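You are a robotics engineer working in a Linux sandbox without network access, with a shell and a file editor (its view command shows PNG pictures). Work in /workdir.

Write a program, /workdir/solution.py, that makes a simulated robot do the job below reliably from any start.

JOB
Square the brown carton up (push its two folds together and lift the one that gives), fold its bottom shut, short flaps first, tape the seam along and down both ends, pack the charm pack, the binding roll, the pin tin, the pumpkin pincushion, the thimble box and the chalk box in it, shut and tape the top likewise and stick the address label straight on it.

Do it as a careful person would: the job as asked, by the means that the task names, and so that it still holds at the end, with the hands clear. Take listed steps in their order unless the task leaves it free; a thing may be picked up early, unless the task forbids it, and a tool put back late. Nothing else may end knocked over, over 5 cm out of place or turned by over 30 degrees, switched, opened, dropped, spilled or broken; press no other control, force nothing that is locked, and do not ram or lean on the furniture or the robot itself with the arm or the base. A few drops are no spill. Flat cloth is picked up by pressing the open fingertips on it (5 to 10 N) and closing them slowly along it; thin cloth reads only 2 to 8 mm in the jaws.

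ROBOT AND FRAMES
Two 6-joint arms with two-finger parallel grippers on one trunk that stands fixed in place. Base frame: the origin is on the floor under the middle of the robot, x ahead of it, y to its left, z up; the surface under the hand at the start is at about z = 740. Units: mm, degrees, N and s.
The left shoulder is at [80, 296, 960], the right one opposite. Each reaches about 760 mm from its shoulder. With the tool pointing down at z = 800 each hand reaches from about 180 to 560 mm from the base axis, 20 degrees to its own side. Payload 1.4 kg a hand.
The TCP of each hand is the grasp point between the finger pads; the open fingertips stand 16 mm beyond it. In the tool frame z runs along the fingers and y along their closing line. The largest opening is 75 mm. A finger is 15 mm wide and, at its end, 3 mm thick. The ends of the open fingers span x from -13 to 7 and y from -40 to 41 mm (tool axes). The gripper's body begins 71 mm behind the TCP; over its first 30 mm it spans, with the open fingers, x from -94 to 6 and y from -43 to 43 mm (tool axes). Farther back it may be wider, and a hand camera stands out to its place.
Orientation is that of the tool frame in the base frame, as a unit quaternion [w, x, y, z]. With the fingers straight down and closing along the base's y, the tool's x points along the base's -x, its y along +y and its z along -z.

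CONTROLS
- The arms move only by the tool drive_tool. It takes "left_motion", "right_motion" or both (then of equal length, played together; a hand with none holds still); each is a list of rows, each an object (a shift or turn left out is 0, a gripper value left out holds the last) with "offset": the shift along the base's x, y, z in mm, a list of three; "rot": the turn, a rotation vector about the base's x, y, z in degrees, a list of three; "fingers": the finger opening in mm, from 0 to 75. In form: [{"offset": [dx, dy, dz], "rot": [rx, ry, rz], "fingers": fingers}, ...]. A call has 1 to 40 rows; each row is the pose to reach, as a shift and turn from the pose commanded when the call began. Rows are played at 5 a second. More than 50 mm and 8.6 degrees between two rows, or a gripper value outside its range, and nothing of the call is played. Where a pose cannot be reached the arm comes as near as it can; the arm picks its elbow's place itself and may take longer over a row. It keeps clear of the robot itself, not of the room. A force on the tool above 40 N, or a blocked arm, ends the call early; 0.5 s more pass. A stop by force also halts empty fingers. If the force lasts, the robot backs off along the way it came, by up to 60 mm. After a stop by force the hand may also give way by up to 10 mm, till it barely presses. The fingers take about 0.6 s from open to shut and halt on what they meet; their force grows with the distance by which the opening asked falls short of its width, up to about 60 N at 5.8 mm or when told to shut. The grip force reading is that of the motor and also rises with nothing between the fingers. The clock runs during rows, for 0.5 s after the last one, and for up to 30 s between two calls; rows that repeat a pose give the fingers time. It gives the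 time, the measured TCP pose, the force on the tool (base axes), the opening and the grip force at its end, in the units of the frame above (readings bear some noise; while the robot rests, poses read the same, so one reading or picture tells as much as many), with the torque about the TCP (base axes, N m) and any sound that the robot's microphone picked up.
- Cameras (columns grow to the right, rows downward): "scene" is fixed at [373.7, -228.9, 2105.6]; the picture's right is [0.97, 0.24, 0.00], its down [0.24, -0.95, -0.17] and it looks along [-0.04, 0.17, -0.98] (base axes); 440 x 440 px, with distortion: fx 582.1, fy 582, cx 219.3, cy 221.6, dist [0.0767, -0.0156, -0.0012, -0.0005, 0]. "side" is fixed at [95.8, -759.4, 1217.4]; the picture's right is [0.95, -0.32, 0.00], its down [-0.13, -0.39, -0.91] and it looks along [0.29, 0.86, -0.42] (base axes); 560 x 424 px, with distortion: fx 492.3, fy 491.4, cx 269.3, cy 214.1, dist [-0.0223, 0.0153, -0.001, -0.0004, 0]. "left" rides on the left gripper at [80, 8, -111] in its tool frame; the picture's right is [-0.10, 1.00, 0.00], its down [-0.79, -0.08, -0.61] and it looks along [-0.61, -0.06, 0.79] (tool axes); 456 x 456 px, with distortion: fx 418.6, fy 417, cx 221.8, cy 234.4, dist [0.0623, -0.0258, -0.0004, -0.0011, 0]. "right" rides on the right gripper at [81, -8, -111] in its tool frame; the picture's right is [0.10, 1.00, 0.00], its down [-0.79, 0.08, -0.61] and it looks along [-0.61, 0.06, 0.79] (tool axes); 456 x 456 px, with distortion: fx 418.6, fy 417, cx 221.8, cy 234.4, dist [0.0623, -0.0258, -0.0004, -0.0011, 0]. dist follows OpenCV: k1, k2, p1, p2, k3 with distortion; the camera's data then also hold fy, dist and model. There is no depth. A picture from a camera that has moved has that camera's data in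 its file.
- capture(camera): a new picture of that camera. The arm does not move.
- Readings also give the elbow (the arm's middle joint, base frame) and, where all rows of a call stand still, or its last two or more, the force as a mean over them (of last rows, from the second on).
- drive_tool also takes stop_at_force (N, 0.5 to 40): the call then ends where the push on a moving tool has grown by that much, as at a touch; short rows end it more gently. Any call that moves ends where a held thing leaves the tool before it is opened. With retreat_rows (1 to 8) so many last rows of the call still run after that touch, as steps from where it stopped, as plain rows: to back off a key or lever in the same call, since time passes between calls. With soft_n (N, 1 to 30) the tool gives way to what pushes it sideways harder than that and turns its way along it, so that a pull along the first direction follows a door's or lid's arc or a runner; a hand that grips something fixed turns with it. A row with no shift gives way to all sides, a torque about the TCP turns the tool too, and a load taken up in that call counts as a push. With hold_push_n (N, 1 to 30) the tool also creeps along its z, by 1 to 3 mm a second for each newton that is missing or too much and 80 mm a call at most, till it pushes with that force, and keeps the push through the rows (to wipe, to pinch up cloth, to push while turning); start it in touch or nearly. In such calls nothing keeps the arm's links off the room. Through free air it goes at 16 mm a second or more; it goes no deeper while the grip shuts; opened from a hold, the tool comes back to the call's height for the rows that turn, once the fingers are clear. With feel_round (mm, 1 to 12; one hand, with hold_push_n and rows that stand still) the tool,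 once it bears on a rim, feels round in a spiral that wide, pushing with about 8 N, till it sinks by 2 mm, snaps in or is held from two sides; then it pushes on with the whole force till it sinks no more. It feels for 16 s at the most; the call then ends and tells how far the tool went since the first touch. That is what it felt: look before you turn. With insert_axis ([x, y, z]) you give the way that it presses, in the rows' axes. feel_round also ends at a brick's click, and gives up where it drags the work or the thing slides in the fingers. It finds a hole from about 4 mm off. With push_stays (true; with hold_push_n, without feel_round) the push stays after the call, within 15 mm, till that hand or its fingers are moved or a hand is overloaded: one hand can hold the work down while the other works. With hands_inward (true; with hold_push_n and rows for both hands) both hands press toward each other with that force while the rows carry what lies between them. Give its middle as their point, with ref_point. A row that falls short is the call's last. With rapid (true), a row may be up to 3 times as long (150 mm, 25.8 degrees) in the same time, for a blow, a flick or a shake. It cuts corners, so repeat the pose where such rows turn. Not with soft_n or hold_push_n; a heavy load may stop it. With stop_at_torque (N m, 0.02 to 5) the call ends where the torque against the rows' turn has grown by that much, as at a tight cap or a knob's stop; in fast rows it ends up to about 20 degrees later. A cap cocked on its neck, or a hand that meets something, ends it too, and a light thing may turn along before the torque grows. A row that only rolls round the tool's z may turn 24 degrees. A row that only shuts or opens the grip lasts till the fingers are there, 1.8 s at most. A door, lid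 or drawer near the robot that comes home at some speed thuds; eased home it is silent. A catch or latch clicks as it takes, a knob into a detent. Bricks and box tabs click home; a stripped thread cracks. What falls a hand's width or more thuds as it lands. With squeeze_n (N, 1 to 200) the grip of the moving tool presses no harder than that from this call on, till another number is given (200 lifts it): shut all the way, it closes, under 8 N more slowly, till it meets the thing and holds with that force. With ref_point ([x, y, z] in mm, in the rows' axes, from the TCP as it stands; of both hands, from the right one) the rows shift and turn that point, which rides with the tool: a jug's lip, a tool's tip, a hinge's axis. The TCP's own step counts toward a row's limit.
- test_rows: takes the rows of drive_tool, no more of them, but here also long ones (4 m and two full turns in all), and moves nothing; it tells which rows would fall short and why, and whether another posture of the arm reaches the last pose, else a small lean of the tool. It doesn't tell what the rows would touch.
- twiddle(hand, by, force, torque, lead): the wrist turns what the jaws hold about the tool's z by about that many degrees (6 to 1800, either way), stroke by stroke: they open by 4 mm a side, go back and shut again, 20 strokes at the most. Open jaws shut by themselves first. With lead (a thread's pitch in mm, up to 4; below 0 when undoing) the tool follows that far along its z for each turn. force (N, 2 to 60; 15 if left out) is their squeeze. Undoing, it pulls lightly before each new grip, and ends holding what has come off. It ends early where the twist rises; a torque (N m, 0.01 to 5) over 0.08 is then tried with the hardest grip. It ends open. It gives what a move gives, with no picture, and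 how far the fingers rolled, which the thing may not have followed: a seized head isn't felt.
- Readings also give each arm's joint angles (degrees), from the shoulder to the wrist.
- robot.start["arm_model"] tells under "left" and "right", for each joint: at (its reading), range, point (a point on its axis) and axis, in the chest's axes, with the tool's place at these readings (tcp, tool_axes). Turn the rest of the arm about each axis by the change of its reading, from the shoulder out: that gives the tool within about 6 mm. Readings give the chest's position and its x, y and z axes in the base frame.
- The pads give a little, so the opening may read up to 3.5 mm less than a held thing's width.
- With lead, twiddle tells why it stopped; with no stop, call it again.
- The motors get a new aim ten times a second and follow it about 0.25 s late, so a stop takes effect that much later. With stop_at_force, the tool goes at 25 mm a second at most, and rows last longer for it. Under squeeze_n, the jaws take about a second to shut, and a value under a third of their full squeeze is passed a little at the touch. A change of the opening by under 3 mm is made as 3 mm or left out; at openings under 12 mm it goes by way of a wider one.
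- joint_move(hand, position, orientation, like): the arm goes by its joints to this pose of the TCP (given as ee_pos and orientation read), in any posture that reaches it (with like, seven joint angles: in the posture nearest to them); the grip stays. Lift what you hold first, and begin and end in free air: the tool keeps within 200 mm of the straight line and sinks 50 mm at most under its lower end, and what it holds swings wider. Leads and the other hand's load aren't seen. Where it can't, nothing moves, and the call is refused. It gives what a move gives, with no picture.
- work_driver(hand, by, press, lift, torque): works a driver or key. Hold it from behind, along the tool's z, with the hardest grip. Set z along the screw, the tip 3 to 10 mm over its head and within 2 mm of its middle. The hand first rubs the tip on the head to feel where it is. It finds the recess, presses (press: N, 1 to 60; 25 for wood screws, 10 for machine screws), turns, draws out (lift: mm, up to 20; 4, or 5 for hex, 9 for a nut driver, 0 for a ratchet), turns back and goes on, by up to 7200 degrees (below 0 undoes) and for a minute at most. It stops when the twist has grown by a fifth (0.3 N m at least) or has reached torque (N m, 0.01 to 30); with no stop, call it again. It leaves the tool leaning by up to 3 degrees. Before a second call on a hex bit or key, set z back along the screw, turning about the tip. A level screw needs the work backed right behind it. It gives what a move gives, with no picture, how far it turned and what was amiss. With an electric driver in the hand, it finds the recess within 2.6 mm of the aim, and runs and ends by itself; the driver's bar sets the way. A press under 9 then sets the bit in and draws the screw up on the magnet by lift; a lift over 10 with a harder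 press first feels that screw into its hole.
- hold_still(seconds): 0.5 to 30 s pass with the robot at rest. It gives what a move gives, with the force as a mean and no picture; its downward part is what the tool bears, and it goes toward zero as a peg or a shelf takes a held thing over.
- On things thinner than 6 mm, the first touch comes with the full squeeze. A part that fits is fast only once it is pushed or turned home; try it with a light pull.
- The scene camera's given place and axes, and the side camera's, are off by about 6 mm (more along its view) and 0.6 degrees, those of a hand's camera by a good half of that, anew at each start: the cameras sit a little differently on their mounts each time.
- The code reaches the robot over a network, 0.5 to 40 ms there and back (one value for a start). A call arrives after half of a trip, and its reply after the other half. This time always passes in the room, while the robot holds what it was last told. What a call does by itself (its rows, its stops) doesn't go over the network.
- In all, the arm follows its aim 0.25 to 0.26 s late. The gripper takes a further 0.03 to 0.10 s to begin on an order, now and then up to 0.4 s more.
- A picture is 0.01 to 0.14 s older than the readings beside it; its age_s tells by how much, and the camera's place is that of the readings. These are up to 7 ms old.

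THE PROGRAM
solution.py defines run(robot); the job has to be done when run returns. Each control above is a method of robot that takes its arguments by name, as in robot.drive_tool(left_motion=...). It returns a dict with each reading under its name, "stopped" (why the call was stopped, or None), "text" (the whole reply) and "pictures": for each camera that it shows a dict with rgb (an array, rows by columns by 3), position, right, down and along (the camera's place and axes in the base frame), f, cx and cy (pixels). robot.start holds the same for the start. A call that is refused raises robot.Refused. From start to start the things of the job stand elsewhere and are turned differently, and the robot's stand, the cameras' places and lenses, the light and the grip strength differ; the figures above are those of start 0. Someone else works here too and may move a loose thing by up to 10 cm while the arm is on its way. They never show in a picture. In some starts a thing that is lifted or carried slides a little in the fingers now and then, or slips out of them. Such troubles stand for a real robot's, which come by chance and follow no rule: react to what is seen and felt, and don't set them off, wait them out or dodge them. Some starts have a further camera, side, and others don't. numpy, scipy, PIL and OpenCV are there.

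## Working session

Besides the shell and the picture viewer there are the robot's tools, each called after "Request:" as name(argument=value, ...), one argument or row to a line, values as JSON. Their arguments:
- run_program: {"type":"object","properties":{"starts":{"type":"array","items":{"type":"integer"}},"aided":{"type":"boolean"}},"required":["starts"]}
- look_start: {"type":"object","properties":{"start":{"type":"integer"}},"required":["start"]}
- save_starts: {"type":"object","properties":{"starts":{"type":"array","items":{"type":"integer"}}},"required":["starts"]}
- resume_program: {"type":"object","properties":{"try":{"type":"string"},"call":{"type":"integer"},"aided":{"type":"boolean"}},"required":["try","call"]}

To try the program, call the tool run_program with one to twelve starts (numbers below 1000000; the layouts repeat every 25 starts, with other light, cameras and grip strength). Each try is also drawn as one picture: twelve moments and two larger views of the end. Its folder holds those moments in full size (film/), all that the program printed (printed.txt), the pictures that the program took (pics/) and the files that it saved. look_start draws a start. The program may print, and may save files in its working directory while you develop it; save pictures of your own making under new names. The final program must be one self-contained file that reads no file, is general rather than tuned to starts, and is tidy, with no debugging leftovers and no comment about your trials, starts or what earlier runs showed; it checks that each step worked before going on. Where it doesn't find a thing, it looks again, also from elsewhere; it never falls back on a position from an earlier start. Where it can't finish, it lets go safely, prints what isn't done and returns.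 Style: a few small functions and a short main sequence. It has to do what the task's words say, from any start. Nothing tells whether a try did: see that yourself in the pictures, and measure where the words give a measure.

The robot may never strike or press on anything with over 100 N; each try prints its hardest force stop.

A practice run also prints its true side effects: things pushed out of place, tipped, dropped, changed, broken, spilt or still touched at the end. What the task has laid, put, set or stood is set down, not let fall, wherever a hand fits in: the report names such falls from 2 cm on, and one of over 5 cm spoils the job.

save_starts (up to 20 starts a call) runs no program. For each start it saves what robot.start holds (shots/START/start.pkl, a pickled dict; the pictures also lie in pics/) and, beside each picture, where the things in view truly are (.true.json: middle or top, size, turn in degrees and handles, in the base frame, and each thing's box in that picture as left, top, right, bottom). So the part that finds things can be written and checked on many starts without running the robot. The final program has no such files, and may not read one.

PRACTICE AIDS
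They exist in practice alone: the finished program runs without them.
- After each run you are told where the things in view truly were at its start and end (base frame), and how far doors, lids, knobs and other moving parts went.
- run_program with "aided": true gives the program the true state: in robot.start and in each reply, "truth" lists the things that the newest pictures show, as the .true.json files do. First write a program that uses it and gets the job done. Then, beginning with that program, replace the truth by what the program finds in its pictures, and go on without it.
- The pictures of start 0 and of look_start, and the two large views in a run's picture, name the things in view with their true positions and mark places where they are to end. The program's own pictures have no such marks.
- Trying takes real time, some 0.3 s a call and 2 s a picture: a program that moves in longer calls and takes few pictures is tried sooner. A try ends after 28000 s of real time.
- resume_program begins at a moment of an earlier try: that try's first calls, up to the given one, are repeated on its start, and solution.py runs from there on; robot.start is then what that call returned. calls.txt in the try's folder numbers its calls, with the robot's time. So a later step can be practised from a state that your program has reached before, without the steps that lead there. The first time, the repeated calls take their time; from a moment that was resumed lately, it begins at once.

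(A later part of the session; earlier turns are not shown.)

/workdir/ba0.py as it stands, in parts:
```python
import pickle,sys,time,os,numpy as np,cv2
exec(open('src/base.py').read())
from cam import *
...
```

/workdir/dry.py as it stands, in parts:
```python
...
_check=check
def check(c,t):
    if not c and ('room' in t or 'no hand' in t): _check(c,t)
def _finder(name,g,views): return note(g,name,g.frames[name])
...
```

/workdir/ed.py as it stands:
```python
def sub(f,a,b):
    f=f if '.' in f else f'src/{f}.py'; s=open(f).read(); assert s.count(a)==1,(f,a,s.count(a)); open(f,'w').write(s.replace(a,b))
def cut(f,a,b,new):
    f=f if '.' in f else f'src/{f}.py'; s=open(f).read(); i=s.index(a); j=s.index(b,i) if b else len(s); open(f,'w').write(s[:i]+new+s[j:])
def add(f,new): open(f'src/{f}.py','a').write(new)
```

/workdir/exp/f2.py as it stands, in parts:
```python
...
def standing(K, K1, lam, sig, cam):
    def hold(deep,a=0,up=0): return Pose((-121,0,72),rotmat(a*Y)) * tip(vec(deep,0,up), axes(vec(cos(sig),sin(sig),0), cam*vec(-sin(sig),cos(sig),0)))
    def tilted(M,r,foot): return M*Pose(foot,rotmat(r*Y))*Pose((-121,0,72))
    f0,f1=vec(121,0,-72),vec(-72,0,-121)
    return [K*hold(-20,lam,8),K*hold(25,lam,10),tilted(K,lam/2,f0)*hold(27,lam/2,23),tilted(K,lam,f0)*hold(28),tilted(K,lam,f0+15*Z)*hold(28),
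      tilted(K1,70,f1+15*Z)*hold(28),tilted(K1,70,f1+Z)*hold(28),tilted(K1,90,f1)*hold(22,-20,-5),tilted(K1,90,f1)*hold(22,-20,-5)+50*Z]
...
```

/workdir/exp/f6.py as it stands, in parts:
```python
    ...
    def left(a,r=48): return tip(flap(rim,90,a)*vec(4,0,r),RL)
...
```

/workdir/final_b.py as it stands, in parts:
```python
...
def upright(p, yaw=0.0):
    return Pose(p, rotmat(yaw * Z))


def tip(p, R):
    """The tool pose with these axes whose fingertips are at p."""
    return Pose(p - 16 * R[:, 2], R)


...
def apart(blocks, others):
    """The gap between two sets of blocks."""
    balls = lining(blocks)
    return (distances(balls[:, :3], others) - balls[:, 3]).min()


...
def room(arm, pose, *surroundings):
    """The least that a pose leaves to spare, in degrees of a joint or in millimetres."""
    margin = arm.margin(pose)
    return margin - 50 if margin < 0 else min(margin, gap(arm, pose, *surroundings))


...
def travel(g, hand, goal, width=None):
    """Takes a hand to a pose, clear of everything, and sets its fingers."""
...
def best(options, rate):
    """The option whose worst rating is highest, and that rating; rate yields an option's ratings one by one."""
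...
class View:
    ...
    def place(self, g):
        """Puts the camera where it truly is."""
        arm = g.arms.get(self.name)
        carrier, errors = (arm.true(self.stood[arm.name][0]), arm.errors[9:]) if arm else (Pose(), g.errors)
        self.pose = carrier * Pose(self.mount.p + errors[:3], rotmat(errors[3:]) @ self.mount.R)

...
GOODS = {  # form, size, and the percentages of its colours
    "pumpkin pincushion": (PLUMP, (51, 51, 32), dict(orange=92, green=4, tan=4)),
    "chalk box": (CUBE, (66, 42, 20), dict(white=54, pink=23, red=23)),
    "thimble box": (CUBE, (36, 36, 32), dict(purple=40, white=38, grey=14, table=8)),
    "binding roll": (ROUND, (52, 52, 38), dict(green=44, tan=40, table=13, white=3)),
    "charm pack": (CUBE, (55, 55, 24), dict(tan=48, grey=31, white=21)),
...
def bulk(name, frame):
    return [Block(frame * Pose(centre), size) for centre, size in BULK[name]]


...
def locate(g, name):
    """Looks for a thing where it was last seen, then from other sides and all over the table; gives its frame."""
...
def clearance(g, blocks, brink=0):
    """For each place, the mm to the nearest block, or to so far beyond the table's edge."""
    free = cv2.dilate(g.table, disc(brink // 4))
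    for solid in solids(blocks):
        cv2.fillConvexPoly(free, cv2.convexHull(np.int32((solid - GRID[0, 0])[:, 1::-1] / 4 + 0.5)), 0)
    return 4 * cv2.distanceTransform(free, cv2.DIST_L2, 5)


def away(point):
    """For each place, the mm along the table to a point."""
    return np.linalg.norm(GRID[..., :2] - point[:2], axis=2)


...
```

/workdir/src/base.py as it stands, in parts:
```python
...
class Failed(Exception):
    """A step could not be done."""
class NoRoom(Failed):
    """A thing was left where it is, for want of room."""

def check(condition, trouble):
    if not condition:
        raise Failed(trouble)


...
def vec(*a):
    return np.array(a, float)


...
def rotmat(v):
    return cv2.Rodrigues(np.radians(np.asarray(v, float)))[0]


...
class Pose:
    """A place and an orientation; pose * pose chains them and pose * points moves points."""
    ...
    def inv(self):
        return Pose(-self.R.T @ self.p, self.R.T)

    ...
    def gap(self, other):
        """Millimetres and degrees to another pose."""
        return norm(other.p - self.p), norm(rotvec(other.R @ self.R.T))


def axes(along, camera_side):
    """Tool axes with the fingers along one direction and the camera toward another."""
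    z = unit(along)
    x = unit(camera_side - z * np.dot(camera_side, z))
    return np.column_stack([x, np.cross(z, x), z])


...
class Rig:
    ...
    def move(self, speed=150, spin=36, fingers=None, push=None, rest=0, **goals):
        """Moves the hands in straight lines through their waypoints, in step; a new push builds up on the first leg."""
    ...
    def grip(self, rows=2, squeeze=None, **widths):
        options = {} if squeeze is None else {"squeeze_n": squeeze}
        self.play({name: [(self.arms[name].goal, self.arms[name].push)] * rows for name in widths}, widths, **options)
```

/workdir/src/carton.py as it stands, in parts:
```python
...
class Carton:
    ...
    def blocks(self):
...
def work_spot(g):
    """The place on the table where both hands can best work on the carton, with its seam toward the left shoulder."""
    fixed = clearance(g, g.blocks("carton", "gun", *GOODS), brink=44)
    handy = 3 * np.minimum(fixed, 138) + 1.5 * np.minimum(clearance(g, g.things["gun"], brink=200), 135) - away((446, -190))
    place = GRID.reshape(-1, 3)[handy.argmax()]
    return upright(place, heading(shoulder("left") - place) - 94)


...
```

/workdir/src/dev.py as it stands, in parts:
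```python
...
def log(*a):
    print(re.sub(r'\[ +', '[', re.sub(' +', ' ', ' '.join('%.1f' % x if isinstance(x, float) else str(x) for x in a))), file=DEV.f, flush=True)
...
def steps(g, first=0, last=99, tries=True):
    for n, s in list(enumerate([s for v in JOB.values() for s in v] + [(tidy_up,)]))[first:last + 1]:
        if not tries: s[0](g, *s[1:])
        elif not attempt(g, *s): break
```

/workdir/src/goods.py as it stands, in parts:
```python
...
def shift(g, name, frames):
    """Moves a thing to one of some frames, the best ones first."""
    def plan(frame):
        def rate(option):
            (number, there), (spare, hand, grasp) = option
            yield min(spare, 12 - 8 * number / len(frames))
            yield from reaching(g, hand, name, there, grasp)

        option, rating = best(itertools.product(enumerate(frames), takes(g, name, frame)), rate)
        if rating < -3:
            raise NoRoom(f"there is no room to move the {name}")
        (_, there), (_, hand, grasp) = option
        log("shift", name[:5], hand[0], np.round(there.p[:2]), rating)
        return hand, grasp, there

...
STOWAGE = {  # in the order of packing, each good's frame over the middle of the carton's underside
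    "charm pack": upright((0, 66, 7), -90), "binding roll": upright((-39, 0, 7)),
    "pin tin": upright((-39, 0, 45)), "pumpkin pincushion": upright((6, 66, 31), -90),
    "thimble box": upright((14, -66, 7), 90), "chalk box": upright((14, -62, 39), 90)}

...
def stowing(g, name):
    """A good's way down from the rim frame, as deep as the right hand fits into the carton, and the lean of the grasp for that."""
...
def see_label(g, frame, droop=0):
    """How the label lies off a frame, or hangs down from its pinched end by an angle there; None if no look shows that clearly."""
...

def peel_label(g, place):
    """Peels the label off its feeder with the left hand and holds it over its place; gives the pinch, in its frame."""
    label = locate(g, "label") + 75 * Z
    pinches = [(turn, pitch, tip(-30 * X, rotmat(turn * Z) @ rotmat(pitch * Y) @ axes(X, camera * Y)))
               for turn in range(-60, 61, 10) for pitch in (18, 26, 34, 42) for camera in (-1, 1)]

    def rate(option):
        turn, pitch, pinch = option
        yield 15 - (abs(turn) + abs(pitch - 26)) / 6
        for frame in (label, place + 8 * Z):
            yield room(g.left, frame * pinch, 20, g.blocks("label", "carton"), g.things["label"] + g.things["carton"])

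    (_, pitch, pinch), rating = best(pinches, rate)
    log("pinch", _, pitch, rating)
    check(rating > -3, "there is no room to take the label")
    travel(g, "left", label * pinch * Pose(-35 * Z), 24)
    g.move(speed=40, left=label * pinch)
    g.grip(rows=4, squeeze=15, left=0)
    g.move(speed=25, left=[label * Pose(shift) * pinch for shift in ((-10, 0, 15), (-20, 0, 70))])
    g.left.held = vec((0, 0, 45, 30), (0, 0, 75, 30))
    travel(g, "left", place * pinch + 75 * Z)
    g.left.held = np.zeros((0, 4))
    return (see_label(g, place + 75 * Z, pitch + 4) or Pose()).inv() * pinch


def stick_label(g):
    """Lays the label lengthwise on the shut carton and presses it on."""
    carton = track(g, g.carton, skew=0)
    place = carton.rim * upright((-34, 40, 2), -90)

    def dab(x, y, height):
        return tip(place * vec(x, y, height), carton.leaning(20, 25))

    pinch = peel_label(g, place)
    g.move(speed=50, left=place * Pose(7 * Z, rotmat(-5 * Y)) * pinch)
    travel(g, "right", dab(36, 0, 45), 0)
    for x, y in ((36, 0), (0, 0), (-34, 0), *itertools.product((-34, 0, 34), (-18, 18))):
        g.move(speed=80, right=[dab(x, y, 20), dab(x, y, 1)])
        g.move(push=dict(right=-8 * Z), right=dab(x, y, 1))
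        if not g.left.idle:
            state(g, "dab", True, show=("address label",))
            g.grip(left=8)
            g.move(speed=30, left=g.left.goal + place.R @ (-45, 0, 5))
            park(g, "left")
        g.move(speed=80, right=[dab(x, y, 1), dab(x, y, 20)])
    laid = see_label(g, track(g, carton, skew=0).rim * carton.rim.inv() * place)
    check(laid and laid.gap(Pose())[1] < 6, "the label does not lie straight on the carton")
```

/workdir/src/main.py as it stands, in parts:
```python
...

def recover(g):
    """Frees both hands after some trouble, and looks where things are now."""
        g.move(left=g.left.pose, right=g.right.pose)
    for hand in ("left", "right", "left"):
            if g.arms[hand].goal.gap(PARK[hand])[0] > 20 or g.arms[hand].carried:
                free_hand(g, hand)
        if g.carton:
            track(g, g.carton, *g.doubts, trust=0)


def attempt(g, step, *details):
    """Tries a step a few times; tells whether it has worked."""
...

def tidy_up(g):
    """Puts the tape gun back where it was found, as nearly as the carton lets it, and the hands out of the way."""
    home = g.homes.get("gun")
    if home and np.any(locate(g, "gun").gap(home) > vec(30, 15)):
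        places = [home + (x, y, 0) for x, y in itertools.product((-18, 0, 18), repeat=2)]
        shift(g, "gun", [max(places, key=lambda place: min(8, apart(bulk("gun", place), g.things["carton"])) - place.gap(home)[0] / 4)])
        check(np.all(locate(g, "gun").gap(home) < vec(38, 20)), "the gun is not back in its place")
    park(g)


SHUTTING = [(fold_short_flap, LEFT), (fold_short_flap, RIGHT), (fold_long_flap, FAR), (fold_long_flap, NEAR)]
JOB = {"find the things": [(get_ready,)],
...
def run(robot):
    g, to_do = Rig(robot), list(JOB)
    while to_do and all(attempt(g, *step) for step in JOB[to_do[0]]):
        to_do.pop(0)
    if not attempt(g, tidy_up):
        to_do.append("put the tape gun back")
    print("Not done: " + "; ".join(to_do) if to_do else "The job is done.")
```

```bash
cd /workdir; python3 - <<'E'
from ed import *
sub('src/base.py','''def check(condition, trouble):
    if not condition:
        raise Failed(trouble)
''','''class Spoilt(Failed):
    """A step has gone wrong in a way that another try cannot mend."""


def check(condition, trouble, kind=Failed):
    if not condition:
        raise kind(trouble)
''')
sub('src/goods.py','''        if rating < -3:
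            raise NoRoom(f"there is no room to move the {name}")
''','''        check(rating > -3, f"there is no room to move the {name}", NoRoom)
''')
s=open('src/goods.py').read()
a=s.index('def peel_label'); b=s.index('def stick_label')
s=s[:a]+'''def pinch(pitch, turn, camera):
    """The left hand on the free end of the label, in the label's frame."""
    return tip(-30 * X, rotmat(pitch * Y) @ rotmat(turn * Z) @ axes(X, camera * Y))


def peel_label(g, place):
    """Peels the label off its feeder with the left hand and holds it over its place; gives that hold, in its frame."""
    label = locate(g, "label") + 75 * Z

    def rate(option):
        peeling, laying, turn, camera = option
        yield 15 - (abs(turn) + abs(peeling - 26) + abs(laying - 38) / 2) / 6
        for pose in (label * pinch(peeling, turn, camera), place * pinch(laying, turn, camera) + 4 * Z):
            yield room(g.left, pose, 20, g.blocks("label", "carton"), g.things["label"] + g.things["carton"])

    (peeling, laying, *way), rating = best(itertools.product((18, 26, 34, 42), (32, 38, 44), range(-60, 61, 10), (-1, 1)), rate)
    log("pinch", peeling, laying, *way, rating)
    check(rating > -3, "there is no room to take the label")
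    travel(g, "left", label * pinch(peeling, *way) * Pose(-35 * Z), 12 + peeling / 2)
    g.move(speed=40, left=label * pinch(peeling, *way))
    g.grip(rows=4, squeeze=15, left=0)
    g.move(speed=25, left=[label * Pose(shift) * pinch(peeling, *way) for shift in ((-10, 0, 15), (-20, 0, 70))])
    g.left.held, hold = vec((0, 0, 45, 30), (0, 0, 75, 30)), pinch(laying, *way)
    travel(g, "left", place * hold + 90 * Z)
    g.left.held = np.zeros((0, 4))
    slid = see_label(g, place + 90 * Z, laying + 6)
    check(slid or not see_label(g, label), "the label has stayed on its feeder")
    return slid.inv() * hold if slid and np.any(slid.gap(Pose()) > vec(18, 6)) else hold


'''+s[b:]
open('src/goods.py','w').write(s)
sub('src/goods.py','''    """Lays the label lengthwise on the shut carton and presses it on."""''','''    """Lays the label lengthwise on the middle of the near flap and presses it on."""''')
sub('src/goods.py','upright((-34, 40, 2), -90)','upright((-34, 0, 2), -90)')
sub('src/goods.py','''    pinch = peel_label(g, place)
    g.move(speed=50, left=place * Pose(7 * Z, rotmat(-5 * Y)) * pinch)
''','''    hold = peel_label(g, place)
    g.move(speed=50, left=place * hold + 4 * Z)
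''')
sub('src/goods.py','''    check(laid and laid.gap(Pose())[1] < 6, "the label does not lie straight on the carton")
''','''    check(laid, "the label is not on the carton")
    check(laid.gap(Pose())[1] < 6, "the label lies askew", Spoilt)
''')
sub('src/main.py','''            recover(g)
    return False
''','''            recover(g)
            if isinstance(trouble, Spoilt):
                break
    return False
''')
s=open('src/main.py').read()
a=s.index('def tidy_up'); b=s.index('SHUTTING =')
s=s[:a]+'''def return_gun(g):
    """Puts the tape gun back where it was found, as nearly as the carton lets it."""
    def rate(place):
        return min(8, apart(bulk("gun", place), g.things["carton"])) - np.dot(place.gap(home), (1 / 4, 1 / 3))

    home = g.homes.get("gun")
    if home and np.any(locate(g, "gun").gap(home) > vec(30, 15)):
        offsets = itertools.product(range(-26, 27, 13), range(-26, 27, 13), (0, -12, 12))
        shift(g, "gun", [max((home * upright((x, y, 0), turn) for x, y, turn in offsets), key=rate)])
        check(np.all(locate(g, "gun").gap(home) < vec(45, 22)), "the gun is not back in its place")


'''+s[b:]
s=s.replace('''    if not attempt(g, tidy_up):
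        to_do.append("put the tape gun back")
''','''    for words, step in (("put the tape gun back", return_gun), ("take the hands out of the way", park)):
        if not attempt(g, step):
            to_do.append(words)
''')
open('src/main.py','w').write(s)
sub('src/dev.py','[(tidy_up,)]','[(return_gun,), (park,)]')
sub('src/carton.py','''    handy = 3 * np.minimum(fixed, 138) + 1.5 * np.minimum(clearance(g, g.things["gun"], brink=200), 135) - away((446, -190))
''','''    gun = bulk("gun", g.homes["gun"]) if "gun" in g.homes else g.things["gun"]
    handy = 3 * np.minimum(fixed, 138) + 1.5 * np.minimum(clearance(g, gun, brink=200), 135) - away((446, -190))
''')
s=open('dry.py').read().replace("def check(c,t):\n    if not c and ('room' in t or 'no hand' in t): _check(c,t)","def check(c,t,*k):\n    if not c and ('room' in t or 'no hand' in t): _check(c,t,*k)"); open('dry.py','w').write(s)
E
./mk; cat > /tmp/c.py <<'E'
standing(g,s,90)
for n in GOODS: g.things.pop(n,None)
for y in (-66,-63,-60,-57):
    STOWAGE['thimble box']=upright((14,y,7),90); stowing(g,'thimble box')
for y in (-62,-66,-68):
    STOWAGE['chalk box']=upright((14,y,39),90); stowing(g,'chalk box')
E
python3 -u dry.py "$(cat /tmp/c.py)" 0 1 4 19 22 v | sed 's/stow //g'
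```

```text
0 thimb 8 -9 0 0 0 4; thimb 8 -9 0 -2 0 3; thimb 10 -6 0 0 0 3; thimb 10 -9 0 0 0 3; chalk 0 -6 0 6 0 6; chalk 0 0 0 6 0 5 
1 thimb 8 -9 0 0 0 4; thimb 8 -9 0 -2 0 3; thimb 10 -6 0 0 0 3; thimb 10 -9 0 0 0 3; chalk 0 -3 0 3 15 6; chalk 0 -6 0 6 0 6; chalk 0 0 0 6 0 5 
4 thimb 8 -9 0 0 0 4; thimb 8 -12 0 -2 0 4; thimb 10 -6 0 0 0 3; thimb 10 -9 0 0 0 3; chalk 0 -9 0 3 0 6; chalk 0 -6 0 6 0 6; chalk 0 0 0 6 0 5 
19 thimb 8 -9 0 0 0 4; thimb 8 -9 0 -2 0 3; thimb 10 -9 0 0 0 3; chalk 0 -12 0 3 0 6; chalk 0 -6 0 6 0 6; chalk 0 0 0 6 15 5 
22 thimb 8 -12 0 0 0 4; thimb 8 -12 0 -2 0 4; thimb 10 -9 0 0 0 3; chalk 0 -15 0 3 0 6; chalk 0 -9 0 6 0 6; chalk 0 -6 0 6 0 5 
low: 
max s/calls/pics/cpu [3 1 0 5]
```

```bash
cd /workdir; python3 - <<'E'
from ed import *
sub('src/goods.py','"thimble box": upright((14, -66, 7), 90)','"thimble box": upright((14, -59, 7), 90)')
E
./mk; cat > /tmp/c.py <<'E'
standing(g,s,90,(90,)*4,jog=12)
for n in GOODS: g.things.pop(n,None)
stick_label(g)
E
time python3 -u dry.py "$(cat /tmp/c.py)" $(seq 0 49) v | sed 's/; label.*//' | tr '\n' '|' | cut -c1-3000; sed -n '/^# -* the label/,$p' src/goods.py
```

```text
0 pinch 26 44 0 1 14 |1 pinch 26 44 0 1 14 |2 pinch 26 44 0 1 14 |3 pinch 26 44 0 1 14 |4 pinch 26 44 0 1 14 |5 pinch 26 44 -10 1 13 |6 pinch 26 44 0 1 14 |7 pinch 26 44 0 1 14 |8 pinch 26 44 -10 1 13 |9 pinch 26 44 0 1 14 |10 pinch 26 44 0 1 14 |11 pinch 26 44 0 1 14 |12 pinch 26 44 0 1 14 |13 pinch 26 44 0 1 14 |14 pinch 26 44 0 1 14 |15 pinch 34 44 0 1 11 |16 pinch 26 44 0 -1 14 |17 pinch 26 44 0 1 14 |18 pinch 26 44 0 1 14 |19 pinch 26 44 0 1 14 |20 pinch 26 44 0 1 14 |21 pinch 26 44 0 1 14 |22 pinch 26 44 0 1 14 |23 pinch 26 44 0 1 14 |24 pinch 26 44 0 1 14 |25 pinch 26 44 0 1 14 |26 pinch 26 44 0 1 14 |27 pinch 26 44 0 1 14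 |28 pinch 26 44 0 1 14 |29 pinch 26 44 0 1 14 |30 pinch 18 44 0 -1 12 |31 pinch 26 44 0 1 14 |32 pinch 26 44 0 1 14 |33 pinch 26 44 -10 1 13 |34 pinch 26 44 0 1 14 |35 pinch 26 44 0 -1 14 |36 pinch 26 44 0 1 14 |37 pinch 26 44 0 1 14 |38 pinch 26 44 0 1 14 |39 pinch 26 44 0 1 14 |40 pinch 26 44 0 1 14 |41 pinch 18 44 0 -1 13 |42 pinch 26 44 0 1 14 |43 pinch 26 44 0 1 14 |44 pinch 26 44 0 1 14 |45 pinch 26 44 0 1 14 |46 pinch 26 44 0 1 14 |47 pinch 26 44 0 1 14 |48 pinch 26 44 0 1 14 |49 pinch 26 44 0 1 14 |low: |max s/calls/pics/cpu [122  57  12   2]|
# ---------------------------------------------------------------- the label

def see_label(g, frame, droop=0):
    """How the label lies off a frame, or hangs down from its pinched end by an angle there; None if no look shows that clearly."""
    def shape(numbers):
        hanging = Pose(-30 * X, rotmat((droop + numbers[3]) * Y)) * Pose(30 * X)
        return [frame * hanging * upright((*numbers[:2], 0), numbers[2]) * part(CUBE, 0, (90, 56, 0.4))]

    for turn in (0, 40, -40):
        numbers, contrast = fit(look(g, frame.p, ["right"], turn), WHITE, shape, np.zeros(4), (12, 12, 10, droop / 4))
        state(g, "label %s %.2f" % (numbers, contrast), show=("address label",))
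        if contrast > 0.4 and norm(numbers[:2]) < 25:
            return upright((*numbers[:2], 0), numbers[2])


def pinch(pitch, turn, camera):
    """The left hand on the free end of the label, in the label's frame."""
    return tip(-30 * X, rotmat(pitch * Y) @ rotmat(turn * Z) @ axes(X, camera * Y))


def peel_label(g, place):
    """Peels the label off its feeder with the left hand and holds it over its place; gives that hold, in its frame."""
    label = locate(g, "label") + 75 * Z

    def rate(option):
        peeling, laying, turn, camera = option
        yield 15 - (abs(turn) + abs(peeling - 26) + abs(laying - 38) / 2) / 6
        for pose in (label * pinch(peeling, turn, camera), place * pinch(laying, turn, camera) + 4 * Z):
            yield room(g.left, pose, 20, g.blocks("label", "carton"), g.things["label"] + g.things["carton"])

    (peeling, laying, *way), rating = best(itertools.product((18, 26, 34, 42), (32, 38, 44), range(-60, 61, 10), (-1, 1)), rate)
    log("pinch", peeling, laying, *way, rating)
    check(rating > -3, "there is no room to take the label")
    travel(g, "left", label * pinch(peeling, *way) * Pose(-35 * Z), 12 + peeling / 2)
    g.move(speed=40, left=label * pinch(peeling, *way))
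    g.grip(rows=4, squeeze=15, left=0)
    g.move(speed=25, left=[label * Pose(shift) * pinch(peeling, *way) for shift in ((-10, 0, 15), (-20, 0, 70))])
    g.left.held, hold = vec((0, 0, 45, 30), (0, 0, 75, 30)), pinch(laying, *way)
    travel(g, "left", place * hold + 90 * Z)
    g.left.held = np.zeros((0, 4))
    slid = see_label(g, place + 90 * Z, laying + 6)
    check(slid or not see_label(g, label), "the label has stayed on its feeder")
    return slid.inv() * hold if slid and np.any(slid.gap(Pose()) > vec(18, 6)) else hold


def stick_label(g):
    """Lays the label lengthwise on the middle of the near flap and presses it on."""
    carton = track(g, g.carton, skew=0)
    place = carton.rim * upright((-34, 0, 2), -90)

    def dab(x, y, height):
        return tip(place * vec(x, y, height), carton.leaning(20, 25))

    hold = peel_label(g, place)
    g.move(speed=50, left=place * hold + 4 * Z)
    travel(g, "right", dab(36, 0, 45), 0)
    for x, y in ((36, 0), (0, 0), (-34, 0), *itertools.product((-34, 0, 34), (-18, 18))):
        g.move(speed=80, right=[dab(x, y, 20), dab(x, y, 1)])
        g.move(push=dict(right=-8 * Z), right=dab(x, y, 1))
        if not g.left.idle:
            state(g, "dab", True, show=("address label",))
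            g.grip(left=8)
            g.move(speed=30, left=g.left.goal + place.R @ (-45, 0, 5))
            park(g, "left")
        g.move(speed=80, right=[dab(x, y, 1), dab(x, y, 20)])
    laid = see_label(g, track(g, carton, skew=0).rim * carton.rim.inv() * place)
    check(laid, "the label is not on the carton")
    check(laid.gap(Pose())[1] < 6, "the label lies askew", Spoilt)
real	0m44.147s
user	1m20.244s
sys	0m0.529s
```

```bash
cd /workdir; python3 - <<'E'
from ed import *
sub('src/goods.py','''        peeling, laying, turn, camera = option
        yield 15 - (abs(turn) + abs(peeling - 26) + abs(laying - 38) / 2) / 6
        for pose in (label * pinch(peeling, turn, camera), place * pinch(laying, turn, camera) + 4 * Z):
            yield room(g.left, pose, 20, g.blocks("label", "carton"), g.things["label"] + g.things["carton"])

    (peeling, laying, *way), rating = best(itertools.product((18, 26, 34, 42), (32, 38, 44), range(-60, 61, 10), (-1, 1)), rate)
    log("pinch", peeling, laying, *way, rating)
    check(rating > -3, "there is no room to take the label")
    travel(g, "left", label * pinch(peeling, *way) * Pose(-35 * Z), 12 + peeling / 2)
    g.move(speed=40, left=label * pinch(peeling, *way))
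    g.grip(rows=4, squeeze=15, left=0)
    g.move(speed=25, left=[label * Pose(shift) * pinch(peeling, *way) for shift in ((-10, 0, 15), (-20, 0, 70))])
    g.left.held, hold = vec((0, 0, 45, 30), (0, 0, 75, 30)), pinch(laying, *way)
''','''        pitch, turn, camera = option
        yield 13 - (abs(turn) + abs(pitch - 26)) / 6
        for pose, width in ((label * pinch(*option), 20), (place * pinch(laying, turn, camera) + 4 * Z, 8)):
            yield room(g.left, pose, width, g.blocks("label", "carton"), g.things["label"] + g.things["carton"])

    (pitch, *way), rating = best(itertools.product((18, 26, 34, 42), range(-60, 61, 10), (-1, 1)), rate)
    log("pinch", pitch, *way, rating)
    check(rating > -3, "there is no room to take the label")
    peel, hold = pinch(pitch, *way), pinch(laying, *way)
    travel(g, "left", label * peel * Pose(-35 * Z), 12 + pitch / 2)
    g.move(speed=40, left=label * peel)
    g.grip(rows=4, squeeze=15, left=0)
    g.move(speed=25, left=[label * Pose(shift) * peel for shift in ((-10, 0, 15), (-20, 0, 70))])
    g.left.held = vec((0, 0, 45, 30), (0, 0, 75, 30))
''')
sub('src/goods.py','''    label = locate(g, "label") + 75 * Z
''','''    label, laying = locate(g, "label") + 75 * Z, 38
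''')
E
./mk; python3 -u dry.py "$(cat /tmp/c.py)" $(seq 0 49) v | sed 's/; label.*//;s/pinch //' | tr '\n' '|' | cut -c1-3000; echo; grep -h "STEP.*stick" runs/108_start208/log.txt runs/108_start215/log.txt runs/108_start216/log.txt; exp/go 'steps(g,23)' @108_208:$(grep -h "STEP.*stick" runs/108_start208/log.txt | awk '{print $2}')
```

```text
0 26 0 -1 13 |1 26 0 -1 13 |2 26 0 -1 13 |3 26 0 -1 13 |4 26 0 -1 13 |5 26 -10 1 11 |6 26 0 -1 13 |7 26 0 -1 13 |8 26 -10 1 11 |9 26 0 -1 13 |10 26 0 -1 13 |11 26 0 -1 13 |12 26 0 1 13 |13 26 0 -1 13 |14 26 0 1 13 |15 34 0 1 11 |16 26 0 -1 13 |17 26 0 -1 13 |18 26 0 -1 13 |19 26 0 -1 13 |20 26 0 -1 13 |21 26 0 -1 13 |22 26 0 -1 13 |23 26 0 -1 13 |24 26 0 -1 13 |25 26 0 1 13 |26 26 0 -1 13 |27 26 0 -1 13 |28 26 0 -1 13 |29 26 0 -1 13 |30 18 0 -1 12 |31 26 0 -1 13 |32 26 0 -1 13 |33 26 -10 1 11 |34 26 0 -1 13 |35 26 0 -1 13 |36 26 0 -1 13 |37 26 0 -1 13 |38 26 0 -1 13 |39 26 0 1 13 |40 26 0 -1 13 |41 26 0 -1 12 |42 26 0 -1 13 |43 26 0 -1 13 |44 26 0 -1 13 |45 26 0 -1 13 |46 26 0 -1 13 |47 26 0 -1 13 |48 26 0 -1 13 |49 26 0 -1 13 |low: |max s/calls/pics/cpu [122  57  12   2]|

STEP 860 stick_label
STEP 780 stick_label
STEP 968 stick_label
runs/108_start208
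```

Request:
resume_program(
  try="108_start208",
  call=860,
  aided=true,
)

```text
start 208: the program ran to its end; ended at 2006 s after 97 calls; force stops 0; side effects: none; picture: runs/112_start208/film.png
truly, at the start (base frame, mm): brown carton middle [488.0, -111.0, 742.0], turned -79.0 degrees; charm pack middle [390.0, 57.0, 752.0], turned -170.0 degrees; brown carton inside top [444.0, -119.0, 813.0], turned -79.0 degrees; binding roll middle [592.0, 200.0, 759.0], turned 78.0 degrees; pin tin middle [421.0, 238.0, 750.0], turned -12.0 degrees; pumpkin pincushion middle [501.0, 230.0, 756.0], turned -84.0 degrees; thimble box middle [585.0, 126.0, 756.0], turned -6.0 degrees; chalk box middle [489.0, 64.0, 750.0], turned 40.0 degrees; address label middle [702.0, 149.0, 815.0], turned -62.0 degrees; brown carton left bottom flap middle [401.0, -96.0, 748.0], turned to 0.0 degrees (shut 90.0, open 0.0); brown carton front bottom flap middle [403.0, -127.0, 742.0], turned to 0.0 degrees (shut 90.0, open 0.0); brown carton left wall middle [482.0, -81.0, 748.0], turned to 2.0 degrees (shut 90.0, open 0.0); brown carton back bottom flap middle [429.0, -264.0, 751.0], turned to 0.0 degrees (shut 90.0, open 0.0); brown carton right bottom flap middle [438.0, -293.0, 744.0], turned to -0.0 degrees (shut 90.0, open 0.0); brown carton back wall middle [514.0, -248.0, 751.0], turned to 178.0 degrees (shut 90.0, open 0.0); brown carton left top flap middle [563.0, -66.0, 748.0], turned to 0.0 degrees (shut 90.0, open 0.0)
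truly, at the end (base frame, mm): brown carton middle [502.0, -157.0, 792.0], turned -54.0 degrees; address label middle [418.0, -226.0, 845.0], turned -144.0 degrees; brown carton back wall middle [386.0, -243.0, 792.0], turned to 90.1 degrees (shut 90.0, open 0.0); brown carton back top flap middle [415.0, -222.0, 843.0], turned to 90.3 degrees (shut 90.0, open 0.0); brown carton right top flap middle [483.0, -253.0, 839.0], turned to 89.9 degrees (shut 90.0, open 0.0); swift arm middle [518.0, -593.0, 748.0], turned 0.0 degrees; brown carton right wall middle [504.0, -282.0, 792.0], turned to 89.9 degrees (shut 90.0, open 0.0); brown carton back bottom flap middle [415.0, -222.0, 742.0], turned to 90.0 degrees (shut 90.0, open 0.0); red tape gun middle [547.0, -453.0, 769.0], turned -4.0 degrees; brown carton left top flap middle [404.0, -147.0, 839.0], turned to 89.9 degrees (shut 90.0, open 0.0); swift arm middle [518.0, -655.0, 748.0], turned 0.0 degrees; brown carton front top flap middle [473.0, -179.0, 843.0], turned to 90.2 degrees (shut 90.0, open 0.0); upper swift foot middle [518.0, -720.0, 750.0], turned 0.0 degrees; brown carton left wall middle [383.0, -118.0, 792.0], turned to 89.9 degrees (shut 90.0, open 0.0)
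truly, parts that move: brown carton left bottom flap turns from 90 (shut) to 0 (open) degrees: 0 at the start, -0.2 to 125.5 on the way, 89.7 at the end; brown carton front bottom flap turns from 90 (shut) to 0 (open) degrees: 0 at the start, -1.5 to 90.4 on the way, 90 at the end; brown carton left wall turns from 90 (shut) to 0 (open) degrees: 2 at the start, 2 to 102.5 on the way, 89.9 at the end; brown carton back bottom flap turns from 90 (shut) to 0 (open) degrees: 0 at the start, -0.6 to 90.3 on the way, 90 at the end; brown carton right bottom flap turns from 90 (shut) to 0 (open) degrees: -0 at the start, -0 to 138.2 on the way, 89.7 at the end; brown carton back wall turns from 90 (shut) to 0 (open) degrees: 178 at the start, 45 to 178 on the way, 90.1 at the end; brown carton left top flap turns from 90 (shut) to 0 (open) degrees: 0 at the start, -0.7 to 123 on the way, 89.9 at the end; brown carton right wall turns from 90 (shut) to 0 (open) degrees: 2 at the start, 2 to 135 on the way, 89.9 at the end
```

```bash
cd /workdir; r=$(ls -d runs/* | tail -1); echo $r; cut -c1-160 $r/log.txt; python3 - <<'E'
import glob,json,cv2,numpy as np,os
r=sorted(glob.glob('runs/*/'))[-1]
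J=sorted(glob.glob(r+'pics/*_right.png')+glob.glob(r+'pics/*_side.png'),key=lambda f:int(os.path.basename(f).split('_')[0]))
ims=[]
for j in J[1:7]:
    i=cv2.imread(j); i=cv2.resize(i[60:330,130:400] if 'side' in j else i,(456,456)); cv2.putText(i,os.path.basename(j),(5,22),0,.7,(255,255,255),2); ims.append(np.uint8(255*(i/255)**.7))
while len(ims)<6: ims.append(ims[0]*0)
cv2.imwrite('v/a.png',np.vstack([np.hstack(ims[i:i+3]) for i in (0,3)]))
E
```

```text
runs/112_start208
STEP 860 stick_label
#868 track [436. -197. 793.] yaw 36 err [-7. 1.7 1. ] -0.8 skew -1 flaps [90. 90. 90. 90.] ['0.62'] carton[501 -156 792] y-53 t90 BB=90 BT=90 BW=90 FT=90 LB=89 
label [695.6 149.6 28.2] 0.74 0.71
pinch 18 0 1 11.7
#883 label [-35.9 -3.8 2.9 -1.9] 0.33 label[413 -215 908] y-143 t44
#887 label [5.5 -0.2 1.5 1.7] 0.58 label[413 -215 909] y-143 t44
#893 dab label[419 -228 854] y-144 t0 LT=89 RW=89
#928 track [436. -198. 793.] yaw 36 err [-7.3 1.6 1. ] 0.2 skew -1 flaps [90. 90. 90. 90.] ['0.65'] carton[502 -157 792] y-54 t90 RT=89
#933 label [5.6 -2.7 0. 0. ] 0.82 label[418 -226 845] y-144 t0
STEP 933 return_gun
gun [536. -435.1 47.7] 0.57 0.44
shift gun r [541. -448.] 12.0
gun [537.8 -434. 47.5] 0.53 0.47
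shift gun r [541. -448.] 12.0
#946 took gun carton[502 -157 792] y-54 t90
gun [541.6 -451.6 356.1] 0.65 0.37
STEP 956 park
END 957
```

View /workdir/v/a.png

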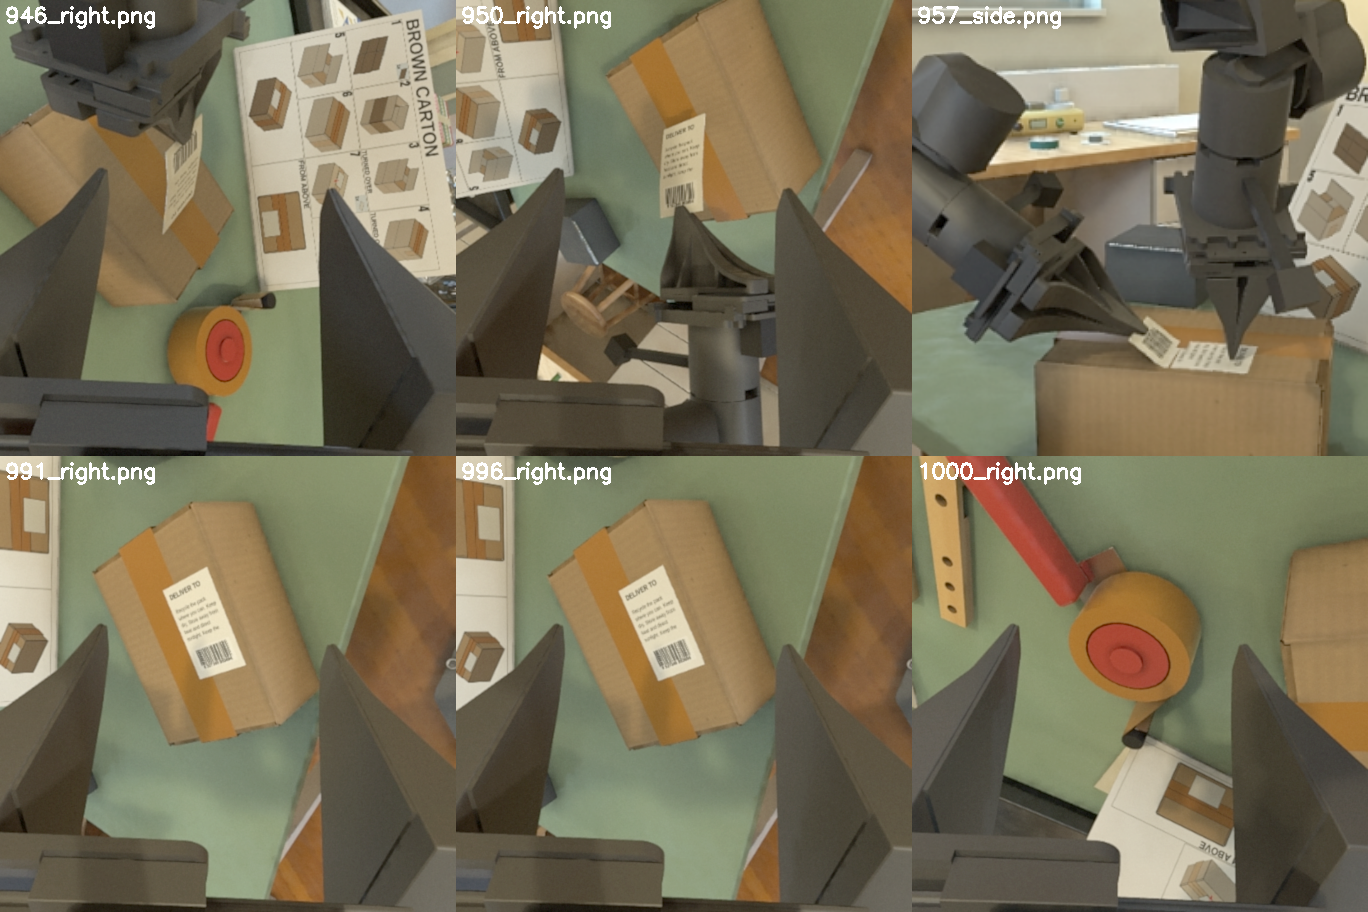

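```bash
cd /workdir; ./mk; time timeout 560 python3 -u dry.py 'steps(g,1,25,tries=False); print(s,np.round(g.spot.p[:2]),np.round(g.frames["gun"].gap(g.homes["gun"])))' 0 7 14 19; ./mk final && python3 scan.py; cp solution.py final_c.py
```

```text
7 [ 452. -152.] [0. 0.]
0 [ 432. -152.] [0. 0.]
14 [ 444. -192.] [0. 0.]
19 [ 448. -148.] [0. 0.]
low: 0: stow charm 18 0 0 -2 0 1 | 7: stow charm 18 0 0 -2 0 1 | 14: stow charm 18 0 0 -2 0 1 | 19: stow charm 18 0 0 -2 0 1 | 
max s/calls/pics/cpu [1606  677  126  137]
unused def run
undefined set()
2197 lines; longest 140 ; >140: 0
[(39, 'stand_up'), (36, 'lay_down'), (29, 'plan_squaring'), (29, 'lay_flat'), (28, 'draw_out'), (28, 'calibrate'), (26, 'fold_short_flap'), (25, 'raise_fold'), (24, 'turn_gun'), (24, 'play')]
real	3m46.657s
user	5m43.182s
sys	0m0.637s
```

```bash
cd /workdir; cmp solution.py final_c.py && echo "solution.py is final_c"
```

```text
solution.py is final_c
```

Request:
run_program(
  starts=[240,241,242,243,245,246,247,248,249,257,258,269],
)

```text
start 240: the program ran to its end; ended at 1843 s after 798 calls; force stops 0; side effects: none; picture: runs/113_start240/film.png
truly, at the start (base frame, mm): brown carton middle [438.0, -274.0, 742.0], turned -90.0 degrees; charm pack middle [508.0, 63.0, 752.0], turned -141.0 degrees; brown carton inside top [394.0, -274.0, 813.0], turned -90.0 degrees; binding roll middle [283.0, 97.0, 759.0], turned 121.0 degrees; pin tin middle [386.0, 101.0, 750.0], turned 156.0 degrees; pumpkin pincushion middle [488.0, -57.0, 756.0], turned 151.0 degrees; thimble box middle [653.0, 87.0, 756.0], turned -171.0 degrees; chalk box middle [599.0, -201.0, 750.0], turned 46.0 degrees; address label middle [623.0, -19.0, 815.0], turned -87.0 degrees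; brown carton left bottom flap middle [356.0, -243.0, 748.0], turned to 0.0 degrees (shut 90.0, open 0.0); brown carton front bottom flap middle [352.0, -273.0, 742.0], turned to 0.0 degrees (shut 90.0, open 0.0); brown carton left wall middle [439.0, -244.0, 748.0], turned to 2.0 degrees (shut 90.0, open 0.0); brown carton back bottom flap middle [351.0, -413.0, 751.0], turned to 0.0 degrees (shut 90.0, open 0.0); brown carton right bottom flap middle [355.0, -444.0, 744.0], turned to -0.0 degrees (shut 90.0, open 0.0); brown carton back wall middle [437.0, -414.0, 751.0], turned to 178.0 degrees (shut 90.0, open 0.0); brown carton left top flap middle [521.0, -245.0, 748.0], turned to 0.0 degrees (shut 90.0, open 0.0)
truly, at the end (base frame, mm): brown carton middle [513.0, -155.0, 792.0], turned -53.0 degrees; charm pack middle [414.0, -143.0, 759.0], turned -144.0 degrees; brown carton inside top [456.0, -198.0, 748.0], turned -53.0 degrees; binding roll middle [428.0, -220.0, 762.0], turned -163.0 degrees; pin tin middle [427.0, -217.0, 792.0], turned -108.0 degrees; pumpkin pincushion middle [421.0, -138.0, 788.0], turned -43.0 degrees; chalk box middle [500.0, -233.0, 789.0], turned 127.0 degrees; address label middle [428.0, -220.0, 845.0], turned -144.0 degrees; brown carton back wall middle [398.0, -241.0, 792.0], turned to 90.2 degrees (shut 90.0, open 0.0); brown carton back top flap middle [427.0, -220.0, 843.0], turned to 90.3 degrees (shut 90.0, open 0.0); red tape gun middle [471.0, -593.0, 769.0], turned 12.0 degrees; brown carton right top flap middle [495.0, -251.0, 839.0], turned to 89.9 degrees (shut 90.0, open 0.0); brown carton right wall middle [517.0, -280.0, 792.0], turned to 89.8 degrees (shut 90.0, open 0.0); brown carton back bottom flap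 middle [427.0, -220.0, 742.0], turned to 90.0 degrees (shut 90.0, open 0.0); brown carton left top flap middle [416.0, -145.0, 839.0], turned to 89.9 degrees (shut 90.0, open 0.0); brown carton front top flap middle [485.0, -177.0, 843.0], turned to 90.2 degrees (shut 90.0, open 0.0)
truly, parts that move: brown carton left bottom flap turns from 90 (shut) to 0 (open) degrees: 0 at the start, -0.8 to 132.3 on the way, 89.7 at the end; brown carton front bottom flap turns from 90 (shut) to 0 (open) degrees: 0 at the start, -0.6 to 90.4 on the way, 90 at the end; brown carton left wall turns from 90 (shut) to 0 (open) degrees: 2 at the start, 2 to 101.9 on the way, 89.8 at the end; brown carton back bottom flap turns from 90 (shut) to 0 (open) degrees: 0 at the start, -0.1 to 90.3 on the way, 90 at the end; brown carton right bottom flap turns from 90 (shut) to 0 (open) degrees: -0 at the start, -0 to 129.7 on the way, 89.7 at the end; brown carton back wall turns from 90 (shut) to 0 (open) degrees: 178 at the start, 45 to 178 on the way, 90.2 at the end; brown carton left top flap turns from 90 (shut) to 0 (open) degrees: 0 at the start, -1.1 to 124.1 on the way, 89.9 at the end; brown carton right wall turns from 90 (shut) to 0 (open) degrees: 2 at the start, 2 to 135 on the way, 89.8 at the end
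The job is done.

start 241: the program ran to its end; ended at 1595 s after 755 calls; force stops 0; side effects: order pins on the floor; order pins was dropped, not set down; picture: runs/113_start241/film.png
truly, at the start (base frame, mm): brown carton middle [459.0, -154.0, 742.0], turned -90.0 degrees; charm pack middle [385.0, 7.0, 752.0], turned 138.0 degrees; brown carton inside top [414.0, -154.0, 813.0], turned -90.0 degrees; binding roll middle [390.0, 116.0, 759.0], turned 2.0 degrees; pin tin middle [573.0, 122.0, 750.0], turned -143.0 degrees; pumpkin pincushion middle [492.0, 37.0, 756.0], turned -163.0 degrees; thimble box middle [660.0, -177.0, 756.0], turned 9.0 degrees; chalk box middle [614.0, -9.0, 750.0], turned 38.0 degrees; address label middle [736.0, -13.0, 815.0], turned -92.0 degrees; brown carton back bottom flap middle [372.0, -294.0, 751.0], turned to 0.0 degrees (shut 90.0, open 0.0); brown carton front bottom flap middle [373.0, -154.0, 742.0], turned to 0.0 degrees (shut 90.0, open 0.0); brown carton left bottom flap middle [377.0, -124.0, 748.0], turned to 0.0 degrees (shut 90.0, open 0.0); brown carton back wall middle [459.0, -294.0, 751.0], turned to 178.0 degrees (shut 90.0, open 0.0); brown carton left wall middle [459.0, -124.0, 748.0], turned to 2.0 degrees (shut 90.0, open 0.0); brown carton back top flap middle [545.0, -294.0, 751.0], turned to 0.0 degrees (shut 90.0, open 0.0); brown carton front top flap middle [545.0, -154.0, 742.0], turned to 0.0 degrees (shut 90.0, open 0.0)
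truly, at the end (base frame, mm): brown carton middle [502.0, -165.0, 792.0], turned -56.0 degrees; charm pack middle [403.0, -153.0, 760.0], turned 125.0 degrees; brown carton inside top [442.0, -205.0, 748.0], turned -56.0 degrees; binding roll middle [410.0, -231.0, 763.0], turned 93.0 degrees; pin tin middle [784.0, 806.0, 10.0], turned 126.0 degrees; pumpkin pincushion middle [492.0, 37.0, 756.0], turned -163.0 degrees; thimble box middle [643.0, -355.0, 756.0], turned 0.0 degrees; chalk box middle [470.0, 128.0, 750.0], turned 30.0 degrees; address label middle [736.0, -13.0, 815.0], turned -92.0 degrees; brown carton back top flap middle [383.0, -246.0, 879.0], turned to -0.1 degrees (shut 90.0, open 0.0); brown carton back wall middle [383.0, -246.0, 792.0], turned to 90.4 degrees (shut 90.0, open 0.0); brown carton right top flap middle [499.0, -290.0, 875.0], turned to 0.0 degrees (shut 90.0, open 0.0); brown carton right wall middle [499.0, -290.0, 792.0], turned to 89.6 degrees (shut 90.0, open 0.0); red tape gun middle [518.0, -599.0, 769.0], turned 10.0 degrees; brown carton back bottom flap middle [412.0, -226.0, 742.0], turned to 90.2 degrees (shut 90.0, open 0.0); brown carton right bottom flap middle [479.0, -260.0, 746.0], turned to 89.9 degrees (shut 90.0, open 0.0)
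truly, parts that move: brown carton back bottom flap turns from 90 (shut) to 0 (open) degrees: 0 at the start, -0.4 to 90.3 on the way, 90.2 at the end; brown carton front bottom flap turns from 90 (shut) to 0 (open) degrees: 0 at the start, -1.9 to 90.4 on the way, 90.2 at the end; brown carton left bottom flap turns from 90 (shut) to 0 (open) degrees: 0 at the start, -0.3 to 131.8 on the way, 89.9 at the end; brown carton back wall turns from 90 (shut) to 0 (open) degrees: 178 at the start, 45 to 178 on the way, 90.4 at the end; brown carton left wall turns from 90 (shut) to 0 (open) degrees: 2 at the start, 2 to 104 on the way, 89.6 at the end; brown carton back top flap turns from 90 (shut) to 0 (open) degrees: 0 at the start, -0.1 to 1.4 on the way, -0.1 at the end; brown carton front top flap turns from 90 (shut) to 0 (open) degrees: 0 at the start, -0.6 to 1.8 on the way, 1.5 at the end; brown carton left top flap turns from 90 (shut) to 0 (open) degrees: 0 at the start, 0 to 3.3 on the way, 1.2 at the end
Trouble: a move ended early: stopped in row 7 (right hand): the held thing left the tool; the commanded pose is now the measured one
Trouble: a move ended early: stopped in row 6 (right hand): the held thing left the tool; the commanded pose is now the measured one
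Trouble: a move ended early: stopped in row 8 (left hand): the held thing left the tool; the commanded pose is now the measured one
Trouble: the pin tin is not to be seen
Trouble: the pin tin is not to be seen
Trouble: the pin tin is not to be seen
Trouble: the pin tin is not to be seen
Not done: pack the pin tin; pack the pumpkin pincushion; pack the thimble box; pack the chalk box; fold the top shut; tape the top; stick the label on

start 242: the program ran to its end; ended at 1856 s after 816 calls; force stops 0; side effects: none; picture: runs/113_start242/film.png
truly, at the start (base frame, mm): brown carton middle [386.0, -224.0, 742.0], turned -63.0 degrees; charm pack middle [282.0, 85.0, 752.0], turned 153.0 degrees; brown carton inside top [346.0, -244.0, 813.0], turned -63.0 degrees; binding roll middle [403.0, 29.0, 759.0], turned -127.0 degrees; pin tin middle [341.0, -64.0, 750.0], turned 173.0 degrees; pumpkin pincushion middle [585.0, -154.0, 756.0], turned 53.0 degrees; thimble box middle [479.0, 102.0, 756.0], turned 88.0 degrees; chalk box middle [486.0, 4.0, 750.0], turned -109.0 degrees; address label middle [583.0, 55.0, 815.0], turned -97.0 degrees; brown carton left bottom flap middle [299.0, -235.0, 748.0], turned to 0.0 degrees (shut 90.0, open 0.0); brown carton left wall middle [373.0, -197.0, 748.0], turned to 2.0 degrees (shut 90.0, open 0.0); brown carton front bottom flap middle [309.0, -263.0, 742.0], turned to 0.0 degrees (shut 90.0, open 0.0); brown carton left top flap middle [446.0, -160.0, 748.0], turned to 0.0 degrees (shut 90.0, open 0.0); brown carton front top flap middle [463.0, -186.0, 742.0], turned to 0.0 degrees (shut 90.0, open 0.0); brown carton back wall middle [449.0, -349.0, 751.0], turned to 178.0 degrees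 (shut 90.0, open 0.0); brown carton back bottom flap middle [372.0, -388.0, 751.0], turned to 0.0 degrees (shut 90.0, open 0.0)
truly, at the end (base frame, mm): brown carton middle [501.0, -159.0, 792.0], turned -54.0 degrees; charm pack middle [404.0, -149.0, 759.0], turned 36.0 degrees; brown carton inside top [443.0, -201.0, 748.0], turned -54.0 degrees; binding roll middle [417.0, -225.0, 762.0], turned 131.0 degrees; pin tin middle [419.0, -222.0, 792.0], turned 150.0 degrees; pumpkin pincushion middle [411.0, -147.0, 788.0], turned 62.0 degrees; thimble box middle [489.0, -239.0, 763.0], turned 37.0 degrees; chalk box middle [491.0, -240.0, 789.0], turned -52.0 degrees; address label middle [417.0, -224.0, 845.0], turned -145.0 degrees; red tape gun middle [427.0, -599.0, 769.0], turned 2.0 degrees; brown carton back wall middle [386.0, -244.0, 792.0], turned to 90.4 degrees (shut 90.0, open 0.0); brown carton back top flap middle [414.0, -223.0, 843.0], turned to 90.2 degrees (shut 90.0, open 0.0); brown carton right top flap middle [482.0, -255.0, 839.0], turned to 89.9 degrees (shut 90.0, open 0.0); brown carton right wall middle [504.0, -284.0, 792.0], turned to 89.6 degrees (shut 90.0, open 0.0); swift arm middle [418.0, -743.0, 748.0], turned 0.0 degrees; brown carton back bottom flap middle [414.0, -223.0, 742.0], turned to 90.0 degrees (shut 90.0, open 0.0)
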